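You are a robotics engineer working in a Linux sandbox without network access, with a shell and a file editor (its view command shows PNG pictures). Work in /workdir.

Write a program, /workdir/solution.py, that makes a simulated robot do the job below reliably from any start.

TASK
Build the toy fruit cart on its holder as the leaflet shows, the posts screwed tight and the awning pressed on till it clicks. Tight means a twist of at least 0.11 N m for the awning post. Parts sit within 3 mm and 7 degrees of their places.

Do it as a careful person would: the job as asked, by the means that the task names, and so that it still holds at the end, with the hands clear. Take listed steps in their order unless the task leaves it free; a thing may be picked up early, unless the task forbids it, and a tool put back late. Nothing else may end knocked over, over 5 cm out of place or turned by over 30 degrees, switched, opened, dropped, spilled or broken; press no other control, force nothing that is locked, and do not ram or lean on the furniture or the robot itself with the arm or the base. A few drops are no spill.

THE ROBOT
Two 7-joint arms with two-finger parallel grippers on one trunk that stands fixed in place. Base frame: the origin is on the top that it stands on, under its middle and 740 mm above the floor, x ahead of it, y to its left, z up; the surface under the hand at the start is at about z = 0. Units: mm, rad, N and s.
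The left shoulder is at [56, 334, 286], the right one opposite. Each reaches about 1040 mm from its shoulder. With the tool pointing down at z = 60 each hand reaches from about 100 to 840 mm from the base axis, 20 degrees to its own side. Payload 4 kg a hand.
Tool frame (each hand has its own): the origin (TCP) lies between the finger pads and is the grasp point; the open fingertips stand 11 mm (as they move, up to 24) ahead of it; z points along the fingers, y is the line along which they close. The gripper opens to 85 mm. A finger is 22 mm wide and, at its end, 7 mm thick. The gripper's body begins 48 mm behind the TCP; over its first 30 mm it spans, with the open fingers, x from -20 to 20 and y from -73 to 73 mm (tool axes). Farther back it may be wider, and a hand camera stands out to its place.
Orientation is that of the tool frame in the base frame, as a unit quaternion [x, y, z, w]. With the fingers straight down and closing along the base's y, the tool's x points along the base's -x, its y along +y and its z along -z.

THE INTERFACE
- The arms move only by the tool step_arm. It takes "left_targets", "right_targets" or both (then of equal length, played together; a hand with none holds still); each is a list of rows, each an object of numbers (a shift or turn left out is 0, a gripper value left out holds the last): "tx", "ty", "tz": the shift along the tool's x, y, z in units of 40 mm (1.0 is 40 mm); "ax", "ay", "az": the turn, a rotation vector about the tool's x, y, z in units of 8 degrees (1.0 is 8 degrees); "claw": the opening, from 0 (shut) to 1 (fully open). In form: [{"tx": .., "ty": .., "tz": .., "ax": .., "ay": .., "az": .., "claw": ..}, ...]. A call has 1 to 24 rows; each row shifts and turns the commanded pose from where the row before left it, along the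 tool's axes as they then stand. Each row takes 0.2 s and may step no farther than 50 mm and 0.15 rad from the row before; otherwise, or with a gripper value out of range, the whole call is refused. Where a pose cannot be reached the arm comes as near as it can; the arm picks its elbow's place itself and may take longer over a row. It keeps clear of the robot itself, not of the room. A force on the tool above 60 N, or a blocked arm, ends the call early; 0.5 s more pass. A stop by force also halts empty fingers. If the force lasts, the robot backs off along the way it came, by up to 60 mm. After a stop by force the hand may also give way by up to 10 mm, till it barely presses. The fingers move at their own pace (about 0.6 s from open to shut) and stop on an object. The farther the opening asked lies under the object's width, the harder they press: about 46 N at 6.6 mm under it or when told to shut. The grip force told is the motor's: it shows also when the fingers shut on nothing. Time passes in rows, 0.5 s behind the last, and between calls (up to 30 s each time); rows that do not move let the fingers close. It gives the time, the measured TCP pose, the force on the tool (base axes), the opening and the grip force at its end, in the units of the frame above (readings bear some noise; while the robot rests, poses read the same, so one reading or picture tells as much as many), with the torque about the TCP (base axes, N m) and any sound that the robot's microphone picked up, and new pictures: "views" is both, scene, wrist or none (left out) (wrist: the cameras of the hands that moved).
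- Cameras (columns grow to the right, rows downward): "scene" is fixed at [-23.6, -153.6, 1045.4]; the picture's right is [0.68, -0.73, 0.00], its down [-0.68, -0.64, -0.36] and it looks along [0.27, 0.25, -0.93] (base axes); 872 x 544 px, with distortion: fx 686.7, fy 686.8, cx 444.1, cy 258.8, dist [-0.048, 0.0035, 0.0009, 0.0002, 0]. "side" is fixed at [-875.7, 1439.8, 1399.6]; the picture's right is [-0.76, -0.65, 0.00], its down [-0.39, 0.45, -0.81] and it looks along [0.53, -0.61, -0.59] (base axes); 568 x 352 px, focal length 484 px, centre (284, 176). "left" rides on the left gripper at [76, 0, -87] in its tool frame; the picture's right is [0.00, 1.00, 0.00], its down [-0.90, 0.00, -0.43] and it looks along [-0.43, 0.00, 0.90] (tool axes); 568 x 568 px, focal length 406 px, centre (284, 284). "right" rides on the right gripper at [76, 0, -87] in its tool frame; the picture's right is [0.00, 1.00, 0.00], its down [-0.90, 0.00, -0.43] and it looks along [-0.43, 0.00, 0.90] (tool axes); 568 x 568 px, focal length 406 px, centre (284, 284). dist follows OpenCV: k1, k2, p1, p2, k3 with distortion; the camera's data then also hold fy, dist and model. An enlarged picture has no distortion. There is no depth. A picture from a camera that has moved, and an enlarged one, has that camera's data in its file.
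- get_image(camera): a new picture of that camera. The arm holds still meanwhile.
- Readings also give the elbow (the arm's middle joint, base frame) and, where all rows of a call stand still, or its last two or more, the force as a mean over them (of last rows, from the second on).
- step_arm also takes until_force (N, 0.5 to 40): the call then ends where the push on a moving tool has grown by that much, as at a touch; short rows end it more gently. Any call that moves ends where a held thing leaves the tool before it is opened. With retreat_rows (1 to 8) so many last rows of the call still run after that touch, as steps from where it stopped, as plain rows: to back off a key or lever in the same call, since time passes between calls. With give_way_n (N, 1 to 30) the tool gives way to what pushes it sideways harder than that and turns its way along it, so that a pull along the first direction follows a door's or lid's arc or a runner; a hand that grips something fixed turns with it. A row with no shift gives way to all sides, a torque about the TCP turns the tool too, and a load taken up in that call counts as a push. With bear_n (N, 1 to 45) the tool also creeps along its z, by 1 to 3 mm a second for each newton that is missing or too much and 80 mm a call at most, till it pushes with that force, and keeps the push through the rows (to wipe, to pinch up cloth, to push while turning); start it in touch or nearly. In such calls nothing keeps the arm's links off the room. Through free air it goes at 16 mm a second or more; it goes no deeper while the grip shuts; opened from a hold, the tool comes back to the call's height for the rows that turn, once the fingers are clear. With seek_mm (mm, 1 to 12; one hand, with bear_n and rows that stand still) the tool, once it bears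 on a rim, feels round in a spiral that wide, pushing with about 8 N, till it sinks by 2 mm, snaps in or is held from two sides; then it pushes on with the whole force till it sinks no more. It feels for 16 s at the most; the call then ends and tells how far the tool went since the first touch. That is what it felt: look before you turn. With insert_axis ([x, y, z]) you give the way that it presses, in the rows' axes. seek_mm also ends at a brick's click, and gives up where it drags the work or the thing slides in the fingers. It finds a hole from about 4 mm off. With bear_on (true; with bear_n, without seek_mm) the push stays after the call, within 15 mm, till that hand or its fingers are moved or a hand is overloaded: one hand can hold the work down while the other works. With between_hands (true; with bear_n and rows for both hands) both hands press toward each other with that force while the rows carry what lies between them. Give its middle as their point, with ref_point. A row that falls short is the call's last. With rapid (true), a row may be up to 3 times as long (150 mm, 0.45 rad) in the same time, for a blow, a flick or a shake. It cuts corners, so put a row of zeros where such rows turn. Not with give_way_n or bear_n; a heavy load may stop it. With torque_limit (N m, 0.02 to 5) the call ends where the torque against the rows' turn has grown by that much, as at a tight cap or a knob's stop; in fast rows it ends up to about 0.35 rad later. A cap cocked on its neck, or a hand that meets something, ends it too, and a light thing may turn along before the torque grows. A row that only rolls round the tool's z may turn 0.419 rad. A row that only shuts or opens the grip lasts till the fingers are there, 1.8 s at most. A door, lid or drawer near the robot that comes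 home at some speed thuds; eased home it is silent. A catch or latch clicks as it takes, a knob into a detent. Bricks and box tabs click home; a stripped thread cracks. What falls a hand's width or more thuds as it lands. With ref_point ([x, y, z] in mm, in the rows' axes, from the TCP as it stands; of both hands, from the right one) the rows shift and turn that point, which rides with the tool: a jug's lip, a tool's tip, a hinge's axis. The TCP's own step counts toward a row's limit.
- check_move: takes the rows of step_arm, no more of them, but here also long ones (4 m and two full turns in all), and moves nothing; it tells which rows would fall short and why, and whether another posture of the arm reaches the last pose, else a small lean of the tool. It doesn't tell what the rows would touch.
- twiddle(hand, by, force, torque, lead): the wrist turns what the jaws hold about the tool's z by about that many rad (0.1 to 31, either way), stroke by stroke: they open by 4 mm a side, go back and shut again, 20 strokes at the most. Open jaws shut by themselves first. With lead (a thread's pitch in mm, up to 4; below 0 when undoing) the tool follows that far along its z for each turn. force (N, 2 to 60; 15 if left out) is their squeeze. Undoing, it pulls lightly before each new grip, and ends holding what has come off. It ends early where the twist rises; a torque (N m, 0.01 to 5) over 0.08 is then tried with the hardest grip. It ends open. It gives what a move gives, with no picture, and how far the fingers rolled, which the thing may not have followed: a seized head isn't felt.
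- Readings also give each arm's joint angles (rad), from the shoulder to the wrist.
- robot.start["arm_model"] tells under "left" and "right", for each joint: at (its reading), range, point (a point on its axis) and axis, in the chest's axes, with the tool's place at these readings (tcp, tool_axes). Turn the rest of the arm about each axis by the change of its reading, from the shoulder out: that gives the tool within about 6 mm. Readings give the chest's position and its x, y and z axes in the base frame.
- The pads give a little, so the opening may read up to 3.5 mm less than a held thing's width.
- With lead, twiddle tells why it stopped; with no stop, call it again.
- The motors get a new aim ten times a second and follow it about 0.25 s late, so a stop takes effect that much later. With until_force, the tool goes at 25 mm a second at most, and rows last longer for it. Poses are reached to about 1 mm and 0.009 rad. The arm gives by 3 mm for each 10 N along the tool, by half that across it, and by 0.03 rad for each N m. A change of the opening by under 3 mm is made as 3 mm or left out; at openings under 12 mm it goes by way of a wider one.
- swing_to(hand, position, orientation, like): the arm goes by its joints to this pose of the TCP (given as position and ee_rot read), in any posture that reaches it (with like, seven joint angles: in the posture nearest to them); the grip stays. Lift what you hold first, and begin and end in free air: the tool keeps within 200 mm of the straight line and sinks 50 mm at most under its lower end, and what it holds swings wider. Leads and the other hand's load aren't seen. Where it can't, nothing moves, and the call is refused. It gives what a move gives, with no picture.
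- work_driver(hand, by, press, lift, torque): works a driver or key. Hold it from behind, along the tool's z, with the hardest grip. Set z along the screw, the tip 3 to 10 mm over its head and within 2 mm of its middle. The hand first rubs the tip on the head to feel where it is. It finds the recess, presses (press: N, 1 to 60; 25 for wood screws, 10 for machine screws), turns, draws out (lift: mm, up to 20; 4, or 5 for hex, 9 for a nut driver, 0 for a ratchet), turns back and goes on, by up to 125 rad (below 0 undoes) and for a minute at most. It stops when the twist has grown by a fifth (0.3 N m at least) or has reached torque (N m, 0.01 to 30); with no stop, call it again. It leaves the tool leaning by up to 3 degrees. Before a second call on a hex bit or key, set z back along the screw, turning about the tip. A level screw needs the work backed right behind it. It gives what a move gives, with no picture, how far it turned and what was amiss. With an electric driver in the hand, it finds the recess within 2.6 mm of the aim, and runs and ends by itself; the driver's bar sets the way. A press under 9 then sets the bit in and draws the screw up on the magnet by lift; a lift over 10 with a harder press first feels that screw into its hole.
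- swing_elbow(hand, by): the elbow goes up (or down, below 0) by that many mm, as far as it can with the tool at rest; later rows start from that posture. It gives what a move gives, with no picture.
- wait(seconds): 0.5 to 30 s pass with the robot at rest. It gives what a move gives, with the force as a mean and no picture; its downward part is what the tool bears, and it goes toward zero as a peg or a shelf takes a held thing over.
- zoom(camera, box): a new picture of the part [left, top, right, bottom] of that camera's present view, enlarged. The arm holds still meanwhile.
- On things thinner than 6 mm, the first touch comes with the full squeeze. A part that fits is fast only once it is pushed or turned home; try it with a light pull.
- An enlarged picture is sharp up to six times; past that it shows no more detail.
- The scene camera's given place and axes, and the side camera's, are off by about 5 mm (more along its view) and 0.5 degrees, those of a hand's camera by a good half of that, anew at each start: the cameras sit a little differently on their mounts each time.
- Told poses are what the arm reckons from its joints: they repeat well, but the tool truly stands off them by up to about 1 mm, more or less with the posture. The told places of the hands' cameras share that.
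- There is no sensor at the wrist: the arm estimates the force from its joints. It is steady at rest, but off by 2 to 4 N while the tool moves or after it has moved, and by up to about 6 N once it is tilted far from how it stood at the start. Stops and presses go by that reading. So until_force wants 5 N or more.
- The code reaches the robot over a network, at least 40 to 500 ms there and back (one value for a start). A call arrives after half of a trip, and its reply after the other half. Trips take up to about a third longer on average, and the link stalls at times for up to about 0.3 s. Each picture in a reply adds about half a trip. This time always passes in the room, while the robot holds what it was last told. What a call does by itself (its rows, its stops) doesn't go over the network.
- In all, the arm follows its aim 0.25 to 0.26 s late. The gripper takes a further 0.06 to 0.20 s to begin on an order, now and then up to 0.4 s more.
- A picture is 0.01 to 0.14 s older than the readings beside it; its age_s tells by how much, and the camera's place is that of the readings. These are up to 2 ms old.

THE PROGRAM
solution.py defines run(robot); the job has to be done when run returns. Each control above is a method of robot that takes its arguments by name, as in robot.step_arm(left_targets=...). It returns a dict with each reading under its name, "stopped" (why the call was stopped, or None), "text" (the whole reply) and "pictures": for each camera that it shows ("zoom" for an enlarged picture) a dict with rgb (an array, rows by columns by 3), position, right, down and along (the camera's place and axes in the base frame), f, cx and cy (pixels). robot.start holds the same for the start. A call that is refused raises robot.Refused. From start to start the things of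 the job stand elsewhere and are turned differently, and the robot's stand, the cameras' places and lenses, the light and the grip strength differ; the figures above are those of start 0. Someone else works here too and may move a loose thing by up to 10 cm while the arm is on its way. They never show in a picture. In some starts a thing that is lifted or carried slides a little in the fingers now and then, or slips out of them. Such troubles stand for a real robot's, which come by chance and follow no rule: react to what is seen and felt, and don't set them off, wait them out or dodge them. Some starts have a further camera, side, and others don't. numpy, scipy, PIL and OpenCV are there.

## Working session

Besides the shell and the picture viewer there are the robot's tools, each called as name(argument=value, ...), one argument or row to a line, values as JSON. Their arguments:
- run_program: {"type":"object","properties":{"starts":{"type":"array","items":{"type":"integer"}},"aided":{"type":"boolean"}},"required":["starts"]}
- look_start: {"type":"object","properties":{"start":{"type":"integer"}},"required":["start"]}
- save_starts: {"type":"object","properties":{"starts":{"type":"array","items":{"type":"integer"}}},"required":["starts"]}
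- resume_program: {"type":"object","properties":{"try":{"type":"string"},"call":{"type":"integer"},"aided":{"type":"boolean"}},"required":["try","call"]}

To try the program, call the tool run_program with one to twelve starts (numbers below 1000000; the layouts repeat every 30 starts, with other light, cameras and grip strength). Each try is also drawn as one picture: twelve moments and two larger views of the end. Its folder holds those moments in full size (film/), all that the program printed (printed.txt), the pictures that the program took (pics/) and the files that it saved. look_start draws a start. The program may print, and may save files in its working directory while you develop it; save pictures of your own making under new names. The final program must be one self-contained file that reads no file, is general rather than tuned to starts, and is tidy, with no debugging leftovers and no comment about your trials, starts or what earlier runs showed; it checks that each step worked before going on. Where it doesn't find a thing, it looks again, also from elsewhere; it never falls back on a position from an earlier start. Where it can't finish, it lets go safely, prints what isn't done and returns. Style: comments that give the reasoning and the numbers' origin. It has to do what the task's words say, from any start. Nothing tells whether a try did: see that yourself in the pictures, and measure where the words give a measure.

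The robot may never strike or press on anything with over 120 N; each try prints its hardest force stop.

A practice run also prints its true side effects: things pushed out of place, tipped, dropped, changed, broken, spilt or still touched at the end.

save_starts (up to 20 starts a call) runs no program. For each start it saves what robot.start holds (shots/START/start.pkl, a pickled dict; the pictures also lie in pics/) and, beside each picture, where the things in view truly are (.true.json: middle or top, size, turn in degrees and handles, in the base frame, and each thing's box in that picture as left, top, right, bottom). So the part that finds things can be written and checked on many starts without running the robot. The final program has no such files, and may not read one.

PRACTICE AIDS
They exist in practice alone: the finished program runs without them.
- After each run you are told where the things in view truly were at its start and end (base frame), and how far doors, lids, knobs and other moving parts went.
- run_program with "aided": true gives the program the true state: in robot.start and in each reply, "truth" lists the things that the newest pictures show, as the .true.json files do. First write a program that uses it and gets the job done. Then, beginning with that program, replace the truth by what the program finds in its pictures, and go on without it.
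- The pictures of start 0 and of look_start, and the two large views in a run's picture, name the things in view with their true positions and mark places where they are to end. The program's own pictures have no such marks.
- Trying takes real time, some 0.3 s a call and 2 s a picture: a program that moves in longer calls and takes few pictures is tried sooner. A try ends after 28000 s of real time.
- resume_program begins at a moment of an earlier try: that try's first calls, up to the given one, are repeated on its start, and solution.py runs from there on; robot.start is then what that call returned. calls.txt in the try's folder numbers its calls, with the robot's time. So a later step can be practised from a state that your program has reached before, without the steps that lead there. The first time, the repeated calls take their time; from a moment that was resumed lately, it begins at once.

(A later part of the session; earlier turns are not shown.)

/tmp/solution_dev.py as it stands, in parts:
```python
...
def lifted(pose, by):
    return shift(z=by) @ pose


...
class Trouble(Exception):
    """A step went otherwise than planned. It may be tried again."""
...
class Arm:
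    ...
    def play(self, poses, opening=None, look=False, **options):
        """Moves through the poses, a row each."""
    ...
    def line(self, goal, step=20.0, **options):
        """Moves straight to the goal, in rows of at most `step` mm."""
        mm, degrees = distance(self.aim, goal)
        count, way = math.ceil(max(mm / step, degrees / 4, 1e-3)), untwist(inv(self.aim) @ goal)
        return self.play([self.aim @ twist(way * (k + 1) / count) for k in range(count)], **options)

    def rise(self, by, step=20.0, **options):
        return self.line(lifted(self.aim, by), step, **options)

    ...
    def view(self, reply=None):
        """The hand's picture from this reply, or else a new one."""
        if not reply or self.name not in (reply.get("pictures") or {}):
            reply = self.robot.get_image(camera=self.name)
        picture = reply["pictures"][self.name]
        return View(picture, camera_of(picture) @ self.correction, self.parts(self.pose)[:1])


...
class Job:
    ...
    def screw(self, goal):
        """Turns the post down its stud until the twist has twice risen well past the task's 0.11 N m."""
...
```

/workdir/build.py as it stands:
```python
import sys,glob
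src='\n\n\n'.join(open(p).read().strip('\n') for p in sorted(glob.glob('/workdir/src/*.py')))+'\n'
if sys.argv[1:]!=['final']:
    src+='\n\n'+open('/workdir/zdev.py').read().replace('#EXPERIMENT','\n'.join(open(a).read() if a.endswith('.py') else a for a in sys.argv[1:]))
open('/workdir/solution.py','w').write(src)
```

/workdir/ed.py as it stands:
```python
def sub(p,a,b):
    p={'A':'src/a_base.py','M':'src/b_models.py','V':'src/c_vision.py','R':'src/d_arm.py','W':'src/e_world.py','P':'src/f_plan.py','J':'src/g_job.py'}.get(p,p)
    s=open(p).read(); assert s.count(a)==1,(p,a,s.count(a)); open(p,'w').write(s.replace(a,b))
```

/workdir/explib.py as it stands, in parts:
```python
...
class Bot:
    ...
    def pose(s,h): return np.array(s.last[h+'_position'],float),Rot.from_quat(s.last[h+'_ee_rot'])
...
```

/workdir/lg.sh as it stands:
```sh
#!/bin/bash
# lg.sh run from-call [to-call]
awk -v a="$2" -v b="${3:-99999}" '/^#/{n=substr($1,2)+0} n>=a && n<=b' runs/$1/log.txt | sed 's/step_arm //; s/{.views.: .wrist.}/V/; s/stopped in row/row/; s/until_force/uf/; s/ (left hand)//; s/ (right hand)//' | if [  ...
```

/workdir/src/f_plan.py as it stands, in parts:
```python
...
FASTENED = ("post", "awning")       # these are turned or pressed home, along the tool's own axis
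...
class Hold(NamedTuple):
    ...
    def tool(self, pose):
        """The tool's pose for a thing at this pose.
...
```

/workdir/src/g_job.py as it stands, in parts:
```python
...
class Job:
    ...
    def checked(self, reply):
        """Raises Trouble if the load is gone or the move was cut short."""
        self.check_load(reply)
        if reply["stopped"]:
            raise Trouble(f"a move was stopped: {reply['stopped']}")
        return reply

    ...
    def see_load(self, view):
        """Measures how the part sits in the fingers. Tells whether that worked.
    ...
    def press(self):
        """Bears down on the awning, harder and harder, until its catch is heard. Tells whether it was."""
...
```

```bash
cd /workdir && python3 - <<'EOF'
from ed import sub
sub('P','''    aside: float        # how far to the side the part has to be held for these to show
''','''    aside: float        # how far to the side the part has to be held for these to show
    skirt: float = 0.0  # how far its rim hangs below the face that meets the cart
''')
sub('P','''("post",), 90),''','''("post",), 90, 14.3),''')
sub('J','''        above = lifted(self.cart @ step.place @ spin, step.entry + 20)
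''','''        clear = step.entry + step.skirt + 20       # it passes over the cart even if it slides down in the fingers
        above = lifted(self.cart @ step.place @ spin, clear)
''')
sub('J','''        self.checked(arm.line(lifted(goal, step.entry + 20) @ inv(arm.grip), 12))
        self.see_load(arm.view(self.checked(arm.line(lifted(goal, step.entry + 7) @ inv(arm.grip), 6, look=True))))
        self.checked(arm.line(lifted(goal, step.entry + 3) @ inv(arm.grip), 3))
        return goal
''','''        self.checked(arm.line(lifted(goal, clear) @ inv(arm.grip), 12))
        reply = arm.line(lifted(goal, step.entry + 7) @ inv(arm.grip), 5, look=True, until_force=12)
        self.see_load(arm.view(self.checked(reply)))
        self.checked(arm.line(lifted(goal, step.entry + 3) @ inv(arm.grip), 3))
        return goal
''')
sub('J','''        arm = self.arm

        def bear(force):
            heard = arm.play([arm.aim] * 6, bear_n=force).get("heard") or ""
            return "snap" in heard or "click" in heard

        clicked = any(bear(force) for force in (15, 22, 30, 38, 45, 45))
        bear(7)     # eases off, to just above the force reading's error
        return clicked
''','''        arm, clicked = self.arm, False
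        for force in (15, 22, 30, 38, 45, 45):
            reply = self.checked(arm.play([arm.aim] * 6, bear_n=force))
            if arm.held.pose[2, 3] < goal[2, 3] - 3:
                self.checked(arm.rise(25, 3))
                raise Trouble("the awning gives way, so it is not on its posts")
            clicked = any(sound in (reply.get("heard") or "") for sound in ("snap", "click"))
            if clicked:
                break
        arm.play([arm.aim] * 6, bear_n=7)       # eases off, to just above the force reading's error
        return clicked
''')
sub('J','def press(self):','def press(self, goal):')
sub('J','''self.press() if''','''self.press(goal) if''')
EOF
grep -n "fast = " src/g_job.py; grep -h "bear_n" runs/05[03]*/log.txt runs/048*/log.txt | grep -v "start314" | sed 's/.*M\[[^]]*\]//' | sed 's/cpu[0-9]*//' | sort | uniq -c | sort -rn | head; grep -n "heard\|stopped" zdev.py | head
```

```text
508:        fast = self.screw(goal) if step.name == "post" else self.press(goal) if step.name == "awning" else True
     81   
     23   heard: snap
      1  stopped in row 4 (right hand): the held thing left the tool 
      1    
23:                r=dict(s.r.step_arm(**{_JOB[0].arm.name+'_targets':rows},views='none')); r['stopped']='INJECTED: the held thing left the tool'
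32:                txt+=f" t={r['clock']:.0f} {_fmt(T@inv(DOWN))} w{r[h+'_gripper_width']} F{np.array(r[h+'_contact_force'])} M{np.array(r[h+'_ft_torque'])} {(r['stopped'] or '').split(';')[0].replace('the force on the tool changed by as much as was asked','TOUCH')} {' | '.join(e for e in extra if not r['stopped'] or r['stopped'][:40] not in e)[:400]}"
```

```bash
cd /workdir && python3 - <<'EOF'
from ed import sub
sub('J','''    def press(self, goal):
        """Bears down on the awning, harder and harder, until its catch is heard. Tells whether it was."""
''','''    def press(self, home):
        """Bears down on the awning, harder and harder, until its catch is heard. Tells whether it was.

        `home` is the tool's pose when that is done. The fingers can slide 2 mm farther, down to the ridge."""
''')
sub('J','''            if arm.held.pose[2, 3] < goal[2, 3] - 3:
                self.checked(arm.rise(25, 3))
                raise Trouble("the awning gives way, so it is not on its posts")
            clicked = any(sound in (reply.get("heard") or "") for sound in ("snap", "click"))
            if clicked:
                break
''','''            clicked = any(sound in (reply.get("heard") or "") for sound in ("snap", "click"))
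            if clicked:
                break
            if arm.pose[2, 3] < home[2, 3] - 5:
                self.checked(arm.rise(25, 3))
                raise Trouble("the awning gives way, so it is not on its posts")
''')
sub('J','''        fast = self.screw(goal) if step.name == "post" else self.press(goal) if step.name == "awning" else True
''','''        fast = step.name not in FASTENED or (self.screw(goal) if step.name == "post" else self.press(hold.tool(goal)))
''')
EOF
sed -n 75,281p src/f_plan.py; python3 build.py; awk '/^#/{n=$1} /^== fit 10/{print n,$0}' runs/053_start314/log.txt
```

```text
         "awning": [Grip((x, 0, 27.6), 4.6, 0, 19.8, abs(x)) for x in (0, -18, 18)],
         "sign": [Grip((0, 0, 25), 7, 90, 57.6), Grip((0, 0, 0), 7, 90, 30, 20, False)]
         + [Grip((x, 0, 20.5), 7, 0, 41.1, 10 + abs(x), False, 90) for x in (0, -10, 10)]}

# Besides upright, the ways in which a part that fell over can be laid on the table.
ON_A_SIDE = [turn(x=90), turn(x=-90), turn(y=90), turn(y=-90)]
LYING = {"post": [turn(y=-90)], "sign": ON_A_SIDE[:2], "wheels": ON_A_SIDE[:2],
         "purple": ON_A_SIDE, "orange": ON_A_SIDE, "green": ON_A_SIDE}
HEAD_DOWN = {name: [turn(x=180)] for name in ("purple", "orange", "green")}

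SLANT = 51          # degrees that the hand may lean: a part on its side is righted from +45 to -45
LEANS = [s * lean for lean in (8, 16, 24, 32, 40, 45, 49) for s in BOTH] + [0]
RELEASE = 4.0       # mm that the fingers open to let go: the cart leaves little room


class Hold(NamedTuple):
    """One way to take a thing."""
    arm: Arm
    grip: Grip
    flip: float         # 0 or 180: on which side the camera is
    lean: float         # about the fingers' closing line
    pitch: float        # the same, by as much as the part has fallen over
    opening: float

    def tool(self, pose):
        """The tool's pose for a thing at this pose.

        A leaning pad (22 wide) is raised so that its corner goes no lower on the thing, nor into the table.
        On a part that lies flat only that corner bites, and so it is brought over the grip's centre."""
        grip, lean = self.grip, math.radians(self.lean)
        flat = tilt(pose) > 30 and carry(pose, grip.centre)[2] < 12
        tips = (pose @ grip.frame @ turn(y=self.pitch) @ shift(z=11 * abs(math.sin(lean)) - grip.depth)
                @ turn(z=self.flip) @ DOWN @ shift(8 * math.sin(2 * lean) * flat) @ turn(y=self.lean))
        lowest = tips[2, 3] - 11 * abs(tips[2, 0]) - (grip.width / 2 + 7) * abs(tips[2, 1])
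        return lifted(tips, max(0.0, 0.2 - lowest)) @ shift(z=-tip_reach(grip.width))

    def look_height(self, thing, pose):
        """How far above the grasp the fingertips are 25 mm over the thing."""
        tips = carry(self.tool(pose), (0, 0, tip_reach(self.grip.width)))[2]
        return carry(pose, thing.shape.corners)[:, 2].max() + 25 - tips


def off_the_table(tool, opening):
    return bottom(HAND_BODY, tool) >= 10 and bottom(finger_shape(round(opening)), tool) >= -0.5


class Planner:
    """Chooses holds and paths that keep the hand clear of all that the world knows of."""

    def __init__(self, world, arms):
        self.world, self.arms = world, arms

    def reaches(self, arm, *poses):
        """Are the poses in reach? Behind a leaning hand the forearm (100 mm thick) is as low as the leaflet's top."""
        def clear(forearm):
            return forearm is not None and all(leaflet.shape.gap(carry(inv(leaflet.pose), forearm), 70) > 60
                                               for leaflet in self.world.named("leaflet"))

        return all(clear(arm.forearm(pose)) for pose in poses)

    def room(self, arm, tool, opening, obstacles, heights):
        """The hand's least clearance at these heights above the tool's pose."""
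        least = 12.0
        for height in heights:
            pose = lifted(tool, height)
            if not (self.reaches(arm, pose) and off_the_table(pose, opening)):
                return -np.inf
            least = clearance([(finger_shape(round(opening)), pose), (HAND_BODY, pose)], obstacles, least)
            if least < 0:
                break
        return least

    def holds(self, thing, pose, busy):
        """All holds in reach with their costs, the cheapest first: upright, and by the arm that is out already."""
        options = []
        for arm, grip, flip, lean in product(self.arms, GRIPS[thing.name], (0, 180), LEANS):
            up = (pose @ grip.frame)[2]
            pitch = math.degrees(math.atan2(up[0], up[2]))
            hold = Hold(arm, grip, flip, lean, pitch if abs(pitch) > 30 else 0, 0)
            tool = hold.tool(pose)
            slant = tilt(tool @ DOWN)
            angles = arm.posture(tool) if slant < SLANT and abs(tool[2, 1]) < 0.5 else None
            if angles is not None and all(old[:4] != hold[:4] for old in thing.failures):
                cost = grip.cost + 0.6 * (abs(lean) + slant) + 40 * max(0.0, 1.0 - angles[3]) + 8 * (arm is not busy)
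                for old in thing.failures:
                    cost += 10 * ((old.arm is arm) + (old.grip == grip) + (old[:3] == hold[:3]))
                options += [(cost + extra, hold._replace(opening=max(grip.width + spare, 14)))
                            for spare, extra in ((14, 0), (8, 8))]
        return sorted(options, key=lambda option: option[0])

    def room_to_take(self, thing, pose, hold):
        tool, top = hold.tool(pose), hold.look_height(thing, pose)
        own = self.room(hold.arm, tool, hold.opening, [(thing.shape, pose)], (0, top / 4))
        if own < 0:
            return own
        return self.room(hold.arm, tool, hold.opening, self.world.obstacles(hold.arm, thing), (0, top / 2, top))

    def goal_for(self, thing, hold, grip, step, cart):
        """The turn of the part on its place with which it can be fitted as it sits in the tool, or None."""
        if tilt(grip @ DOWN) > (12 if thing.name in FASTENED else SLANT):
            return None
        obstacles, best = self.world.obstacles(hold.arm, thing), (np.inf, None)
        for yaw in SYMMETRY.get(thing.name, (0, 180)):
            pose = cart @ step.place @ turn(z=yaw) @ inv(grip)
            # The camera looks towards the tool's -x: the middle of the cart should lie that way.
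            cost = (inv(pose) @ cart)[0, 3] + 0.05 * abs(hold.arm.polar(pose)[5] - 180)
            heights = 0, step.entry, step.entry + 45
            if cost < best[0] and self.room(hold.arm, pose, hold.grip.width + RELEASE, obstacles, heights) > -1:
                best = cost, turn(z=yaw)
        return best[1]

    def best_hold(self, thing, pose, busy, suits, limit=np.inf):
        """(cost, hold) of the cheapest hold under the limit that has room and for which suits(hold, grip) is true."""
        best = limit, None
        for cost, hold in self.holds(thing, pose, busy):
            if cost >= best[0]:
                break
            room = self.room_to_take(thing, pose, hold)
            cost += 5 * max(0.0, 7 - room)
            if room > 1 and cost < best[0] and suits(hold, inv(hold.tool(pose)) @ pose):
                best = cost, hold
        return best

    def drag(self, thing):
        """(arm, tool pose, move) with which the shut fingers, set on a thing, draw it into the open; or None."""
        others = self.world.seen(thing) + self.world.walls

        def gap(move):
            return clearance([(thing.shape, move @ thing.pose)], others, 60)

        now = gap(shift())
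        ways = [way for way in (carry(turn(z=bearing), (1, 0, 0)) for bearing in range(0, 360, 20))
                if gap(shift(*70 * way)) > now + 10 and all(gap(shift(*mm * way)) > now - 1 for mm in (5, 15, 30, 50))]
        moves = sorted((shift(*70 * way) for way in ways), key=gap, reverse=True)[:5]
        # Spots on its upper side, from the middle outward: drawn from there it turns least.
        eye = thing.middle + (0, 0, 1e4)
        rays = unit(np.array(sorted(product(range(-40, 41, 8), range(-40, 41, 8), [-1e4]), key=norm)))
        far = cast_all([(thing.shape, thing.pose)], eye, rays, -2)[0]
        spots = [eye + ray * (length - 2) for ray, length in zip(rays, far) if moves and length < np.inf]
        for lean, spot, yaw, arm in product((0, 20, -20, 40, -40), spots, range(0, 360, 30), self.arms):
            tool = over(*spot, yaw) @ turn(y=lean) @ shift(11 * np.sign(lean), 0, -tip_reach(0))
            obstacles = self.world.obstacles(arm, thing)
            if self.room(arm, tool, 0, obstacles, (0, 12, 25)) > 3:
                for move in moves:
                    if all(self.room(arm, pose, 0, obstacles, (0, 25)) > 3 for pose in arm.arc(tool, move @ tool)):
                        return arm, tool, move
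        return None

    def route(self, arm, goal, opening):
        """Poses that lead up, round the arm's base and down to the goal with room to spare, or None."""
        obstacles = self.world.obstacles(arm)

        def lowest(pose):
            return min(bottom(*part) for part in arm.parts(pose, opening))

        def room(pose):
            # The table counts too: the tool dips on its way from one lean to another.
            return clearance(arm.parts(pose, opening), obstacles, min(20, lowest(pose)))

        def porch(pose):
            """A pose near this one from which the hand can rise freely.

            The mast and the arms' bases overhang the table, and a wrist that leans far soon reaches its stop."""
            need = min(5, room(pose) - 2)
            tcp, lean = pose[:3, 3], unit(np.cross(pose[:3, 2], (0, 0, -1))) * tilt(pose @ DOWN)
            sidesteps = [(0, 0)] + list(product((20, 45, 80), range(0, 360, 45)))
            for ease, (reach, bearing) in product((0, 0.5, 1), sidesteps):
                out = (shift(*tcp + carry(turn(z=bearing), (reach, 0, 0.4 * reach + 80 * ease)))
                       @ turn(*ease * lean) @ shift(*-tcp) @ pose)
                steps, shaft = arm.arc(pose, out), [arm.raised(out, z) for z in np.arange(out[2, 3] + 30, 400, 40)]
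                if (self.reaches(arm, *steps, *shaft) and all(room(step) > 12 for step in shaft)
                        and all(room(step) > need for step in steps)):
                    return out
            return pose

        def cruise(start, end):
            # A load goes as low as it can, where a slip does least harm. An empty hand goes over the height of a post.
            floor = 0 if distance(start, end)[0] < 100 else 40 if arm.held else 130
            least = max(pose[2, 3] + floor - lowest(pose) for pose in (start, end))
            usual = least if arm.held and floor else max(least, start[2, 3], end[2, 3])
            levels = np.r_[np.arange(usual, least, -30), np.arange(usual, 440, 15)]
            ends = room(start) - 2, room(end) - 2
            for margin, z in product((15, 6), sorted(levels, key=lambda z: abs(z - usual))):
                corners = [start, arm.raised(start, z), arm.raised(end, z), end]
                legs = [arm.arc(a, b) for a, b in zip(corners, corners[1:])]
                needs = min(margin, ends[0]), margin, min(margin, ends[1])
                if (self.reaches(arm, *legs[1]) and room(corners[1]) > margin
                        and all(room(pose) > need for leg, need in zip(legs, needs) for pose in leg)):
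                    return corners
            return None

        def way(start, end):
            corners = cruise(start, end) or cruise(porch(start), porch(end))
            return corners and [start, *corners, end]

        def in_the_open(pose):
            return arm.from_polar(np.r_[arm.polar(arm.ready)[:5], arm.polar(pose)[5]])

        # Where the hand has no room to roll on its way, it goes out into the open for that.
        corners = way(arm.aim, goal)
        if not corners:
            out, back = way(arm.aim, in_the_open(arm.aim)), way(in_the_open(goal), goal)
            if not (out and back):
                return None
            corners = out + back
        # The arm lags behind its aim; a row at rest keeps it from cutting the corner.
        return [pose for a, b in zip(corners, corners[1:]) if max(distance(a, b)) > 0.5
#254 == fit 10
```

resume_program(
  try="053_start314",
  call=254,
)

```text
start 314: the program ran to its end; ended at 1083 s after 47 calls; force stops 0; side effects: none; picture: runs/055_start314/film.png
truly, at the start (base frame, mm): cart chassis middle [311.0, 297.0, 21.0], turned -95.0 degrees; wheel set middle [332.0, 98.0, 27.0], turned -91.0 degrees; wheel set middle [426.0, 334.0, 26.0], turned -95.0 degrees; pull handle middle [184.0, 278.0, 8.0], turned -15.0 degrees; cart deck middle [445.0, 12.0, 5.0], turned -98.0 degrees; purple fruit punnet middle [282.0, -26.0, 15.0], turned -139.0 degrees; orange fruit punnet middle [524.0, -302.0, 15.0], turned -112.0 degrees; green fruit punnet middle [244.0, -266.0, 15.0], turned 180.0 degrees; fruit sign middle [424.0, 205.0, 25.0], turned -69.0 degrees; awning post middle [414.0, -299.0, 55.0], turned -100.0 degrees; awning post middle [339.0, -211.0, 55.0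], turned -108.0 degrees; striped awning middle [537.0, -199.0, 18.0], turned 174.0 degrees; leaflet middle [619.0, 170.0, 133.0], turned -90.0 degrees; sign rest middle [424.0, 205.0, 7.0], turned -69.0 degrees; wheel rest middle [429.0, 370.0, 15.0], turned -95.0 degrees
truly, at the end (base frame, mm): cart chassis middle [345.0, 30.0, 37.0], turned -90.0 degrees; wheel set middle [346.0, 80.0, 30.0], turned 90.0 degrees; wheel set middle [347.0, -19.0, 30.0], turned 91.0 degrees; pull handle middle [345.0, 143.0, 28.0], turned -91.0 degrees; cart deck middle [345.0, 30.0, 42.0], turned 90.0 degrees; purple fruit punnet middle [345.0, 74.0, 57.0], turned -90.0 degrees; orange fruit punnet middle [346.0, 30.0, 57.0], turned 90.0 degrees; green fruit punnet middle [345.0, -14.0, 57.0], turned -89.0 degrees; fruit sign middle [345.0, 30.0, 170.0], turned 90.0 degrees; awning post middle [345.0, -50.0, 97.0], turned -8.0 degrees; awning post middle [344.0, 110.0, 97.0], turned 156.0 degrees; striped awning middle [345.0, 30.0, 145.0], turned 90.0 degrees
```

```bash
cd /workdir && W=170 ./lg.sh 055_start314 0 | head -70; cat runs/055_start314/printed.txt | head
```

```text
SNAP (np.float64(1.017611923294218), ('053_start314', 254))
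== inspect
#1 left n24  t=957 [447.4 31.1 227.9 y-179.8 t0.1] w85.1 F[-0.6  0.1 -1.8]  
#2 left n4 V t=958 [447.1 31.0 228.2 y180.0 t0.1] w85.1 F[-0.6  0.1 -1.8]  
#3 left n24  t=964 [242.4 30.0 227.4 y0.3 t0.4] w85.1 F[ 1.2  0.6 -1.6]  
#4 left n4 V t=966 [242.5 29.6 226.5 y0.6 t0.3] w85.1 F[ 1.3  0.5 -0.5]  
   see_cart guide [344.6 30.3 16.3 y-89.7 t0.1] d[-0.32 -0.35  0.28  0.06 -0.    0.35] share 0.69 score 178.27 fit0
   sits_right purple [344.2 74.0 42.9 y90.0 t0.2] d[-0.27 -0.26  0.61 -0.03 -0.15 -0.27] share 0.64 score 221.08 fit1
   sits_right orange [345.0 30.4 42.6 y-89.4 t0.1] d[ 0.38  0.13  0.36 -0.06 -0.1   0.32] share 0.58 score 198.30 fit2
   sits_right green [344.7 -13.7 42.8 y90.3 t0.4] d[-0.22  0.04  0.52  0.04 -0.38  0.07] share 0.68 score 208.60 fit3
== fit 10
== take awning[538.3 -196.6 0.0 y-6.1 t0.0] right lean0 pitch0 flip0 ((0, 0, 27.6), 4.6, 0, 19.8) o33.8
#5 left n24  t=973 [319.8 189.2 380.1 y135.1 t0.1] w85.1 F[ 0.4  0.5 -0.7]  
#6 left n1  t=974 [319.7 189.0 380.4 y134.9 t0.1] w85.1 F[ 0.3  0.3 -1. ]  
#7 swing_to left n0  t=977 [488.4 238.8 791.4 y168.3 t60.0] w85.1 F[-1.  -0.6 -4.1]  
#8 swing_to right n0  t=982 [319.8 -189.9 380.0 y-90.0 t0.2] w47.5 F[-0.5  1.4  0.3]  
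#9 right n24 V t=988 [538.4 -195.9 82.4 y-6.2 t0.2] w33.7 F[ 0.2 -0.1  0.5]  
   sight awning [538.4 -197.5 0.4 y-6.0 t0.2] d[-0.03 -0.89  0.43  0.01 -0.17  0.03] share 0.98 score 584.48 fit4
#10 right n1  t=989 [537.9 -197.3 70.8 y-6.2 t0.2] w33.7 F[ 0.8 -0.4 -0.2]  
#11 right n6 {'uf': 10} t=991 [538.1 -197.5 47.6 y-6.2 t0.2] w33.7 F[-1.4  0.9  1.4]  
#12 right n1  t=992 [538.2 -197.5 47.5 y-6.2 t0.1] w19.6 F[-1.3  0.5  1.3]  
#13 right n5  t=994 [538.0 -197.8 65.7 y-6.2 t0.2] w19.6 F[-1.6  0.4 -0.7]  
== aim awning right lean0 pitch0 flip0 ((0, 0, 27.6), 4.6, 0, 19.8) o33.8
#14 right n21 V t=1000 [433.9 30.6 219.3 y-89.6 t0.2] w19.6 F[-1.9  1.2 -2. ]  
   see_load awning [434.4 32.1 172.2 y-89.3 t0.2] d[ 1.44  0.62  0.04 -0.08  0.25 -0.11] share 0.94 score 423.99 fit5
   swung awning [434.4 32.2 172.2 y-89.3 t0.2] d[ 1.41  0.58  0.01 -0.12  0.23 -0.12] share 0.95 score 420.49 fit6
   see_cart guide [346.2 31.0 16.2 y-89.5 t0.3] d[ 0.9   0.49  0.21 -0.06 -0.24  0.64] share 0.65 score 69.91 fit7
#15 right n8  t=1003 [345.2 30.0 217.9 y-89.5 t0.5] w19.6 F[-0.5 -0.9 -0.3]  
#16 right n7 {'uf': 12, 'views': 'wrist'} t=1005 [344.4 30.0 190.7 y-90.1 t0.4] w19.6 F[-0.9  1.6 -0.8]  
   see_load awning [346.6 31.2 143.3 y-89.6 t3.1] d[ 0.37  0.09  0.35 -2.67 -0.91 -0.2 ] share 0.32 score 123.87 fit8
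   swung awning [345.1 31.0 136.8 y-89.8 t0.3] d[-0.09 -0.08  6.8   0.07 -0.11 -0.05] share 0.97 score 448.67 fit9
#17 right n2  t=1007 [346.0 29.8 194.1 y-90.1 t0.4] w19.6 F[-0.6  0.6 -0.5]  
== insert awning  
#18 right n8 {'uf': 6} t=1010 [345.0 29.8 183.1 y-89.7 t0.2] w19.6 F[-0.8  0.5 -0.6] row 8: TOUCH 
#19 get_image right n0 {'camera': 'right'}
   see_load awning [345.8 31.5 129.2 y-89.4 t0.2] d[ 0.34  0.17 -0.02  0.07  0.02  0.05] share 0.98 score 444.04 fit10
   swung awning [345.8 31.5 129.2 y-89.4 t0.1] d[ 0.37  0.19 -0.06  0.07 -0.01  0.05] share 0.98 score 442.57 fit11
== press 
#20 right n6 {'bear_n': 15} t=1013 [345.4 30.1 182.9 y-89.8 t0.1] w19.6 F[-1.7 -1.5 14.2]  
#21 right n6 {'bear_n': 22} t=1015 [345.5 30.1 182.8 y-89.8 t0.1] w19.6 F[-3.1 -3.2 21.8]  
#22 right n6 {'bear_n': 30} t=1017 [345.7 30.1 181.7 y-89.8 t0.5] w19.6 F[-4.4 -7.3 30.6]  heard: snap
#23 right n6 {'bear_n': 7} t=1019 [345.7 30.1 181.7 y-89.7 t0.5] w19.6 F[-0.2 -2.   7. ]  
#24 right n1  t=1021 [345.6 30.0 181.7 y-89.7 t0.6] w23.6 F[ 0.4 -0.8 -0.1]  
#25 right n2  t=1022 [344.9 29.7 185.6 y-89.7 t0.0] w23.6 F[-1.4  0.5  0.4]  
#26 right n3 V t=1024 [344.9 29.7 213.3 y-89.7 t0.2] w23.6 F[-1.7  0.8 -1. ]  
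   sits_right awning [346.2 31.6 128.1 y-89.4 t0.2] d[0.61 0.38 0.9  0.19 0.14 0.04] share 1.00 score 536.36 fit12
== fit 11
== take sign[424.8 203.7 4.0 y110.8 t0.0] right lean0 pitch0 flip180 ((0, 0, 25), 7, 90, 57.6) o71.6
#27 right n22 V t=1030 [425.0 203.7 89.5 y20.7 t0.1] w71.6 F[-2.1 -0.2  0.6]  
   sight sign [425.3 205.8 4.7 y111.0 t0.3] d[ 0.36  2.08  0.72  0.1  -0.28  0.2 ] share 0.96 score 86.99 fit13
#28 right n1  t=1031 [425.2 205.5 77.6 y21.3 t0.5] w71.6 F[-1.8 -0.1 -0.2]  
#29 right n9 {'uf': 10} t=1034 [425.2 205.7 42.3 y21.3 t0.5] w71.6 F[ 0.1 -0.2  0.2]  
#30 right n1  t=1036 [425.4 205.8 42.7 y20.8 t0.3] w58.0 F[-1.3 -0.3  0.9]  
#31 right n5  t=1038 [425.4 205.3 60.5 y20.8 t0.3] w58.0 F[-0.2 -0.6 -0.1]  
== aim sign right lean0 pitch0 flip180 ((0, 0, 25), 7, 90, 57.6) o71.6
#32 right n24  t=1044 [395.2 87.7 212.9 y-112.6 t0.5] w58.0 F[-2.  -0.6  1.2]  
#33 right n13 V t=1048 [374.2 31.5 220.0 y-179.5 t0.3] w58.0 F[-0.3  1.7 -1. ]  
   see_load sign [375.6 32.4 181.8 y-89.4 t0.4] d[ 0.99 -0.78  0.25  0.42 -0.08 -0.01] share 0.96 score 45.24 fit14
   swung sign [376.4 32.5 183.3 y-89.7 t1.2] d[ 2.73 -0.83 -1.27  0.3  -1.36  0.35] share 0.93 score 57.47 fit15
   see_cart guide [346.8 31.6 17.0 y-89.4 t0.3] d[ 1.34  0.73  1.03  0.13 -0.25  0.67] share 0.97 score 402.04 fit16
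#34 right n3  t=1050 [345.0 30.9 221.3 y-179.7 t0.7] w58.0 F[-1.   0.3  1.6]  
#35 right n4 {'uf': 12, 'views': 'wrist'} t=1051 [344.6 30.2 208.4 y-179.7 t0.7] w58.0 F[-1.8 -0.7  0.4]  
   see_load sign [346.4 31.1 170.1 y-89.7 t0.5] d[ 0.23 -0.36  0.08 -0.39 -0.08  0.22] share 0.90 score 46.37 fit17
   swung sign [345.8 30.9 168.8 y-89.7 t1.6] d[-1.15 -0.19  1.42 -0.13  1.14  0.25] share 0.92 score 40.51 fit18
#36 right n2  t=1053 [345.0 30.6 204.7 y-179.1 t0.3] w58.0 F[-1.8 -1.3  1.4]  
== insert sign  
#37 right n10 {'uf': 6} t=1056 [344.8 30.2 187.3 y-179.7 t0.6] w58.0 F[-3.5 -1.8  5.6]  
#38 get_image right n0 {'camera': 'right'}
   see_load sign [346.5 31.7 149.1 y-89.6 t1.0] d[-0.28 -0.04 -0.06  0.07  0.6  -0.13] share 0.58 score 20.45 fit19
   swung sign [347.8 31.8 146.1 y-89.8 t7.6] d[-3.6  -0.17  3.44  0.01  7.36  0.09] share 0.85 score 30.58 fit20
```

```bash
cd /workdir && python3 build.py final && wc -l solution.py && awk 'length>120{print FILENAME": "FNR}' solution.py | head; python3 -m pyflakes solution.py 2>&1 | head; grep -n "open(\|pickle\|truth\|start[0-9]\|TODO\|debug" solution.py | head; sed -n 1,45p solution.py; cp solution.py final_v1.py
```

```text
2122 solution.py
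python3.13: No module named pyflakes
1483:        def in_the_open(pose):
1489:            out, back = way(arm.aim, in_the_open(arm.aim)), way(in_the_open(goal), goal)
"""Builds the toy fruit cart on its holder.

The leaflet's order is: chassis, two wheel sets, handle, deck, two posts, three punnets, awning, sign.

Every thing of the job has a model made of convex solids. A thing is found by its paints and then measured
by fitting the model's edges to a hand camera's picture. One arm works at a time while the other is parked.
Each part is looked at before it is grasped, measured in the fingers in the same picture as the cart (so that
the errors of arm and camera cancel), lowered by touch, and measured once more after it is let go. What was
moved or dropped is searched for, set upright if need be, and taken anew.
"""

import math
from functools import cached_property, lru_cache
from itertools import cycle, islice, product
from typing import NamedTuple

import cv2
import numpy as np
from numpy.linalg import inv, norm
from scipy.spatial import ConvexHull, cKDTree
from scipy.spatial.transform import Rotation


# ---------------------------------------------------------------- poses
# A pose is a 4 x 4 matrix. Lengths are in mm, angles in degrees unless a name says otherwise.

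def shift(x=0.0, y=0.0, z=0.0):
    pose = np.eye(4)
    pose[:3, 3] = x, y, z
    return pose


def turn(x=0.0, y=0.0, z=0.0):
    """The rotation with this rotation vector."""
    pose = np.eye(4)
    pose[:3, :3] = cv2.Rodrigues(np.radians([x, y, z]))[0]
    return pose


def twist(six):
    return shift(*six[:3]) @ turn(*six[3:])


def untwist(pose):
    return np.r_[pose[:3, 3], Rotation.from_matrix(pose[:3, :3]).as_rotvec(degrees=True)]
```

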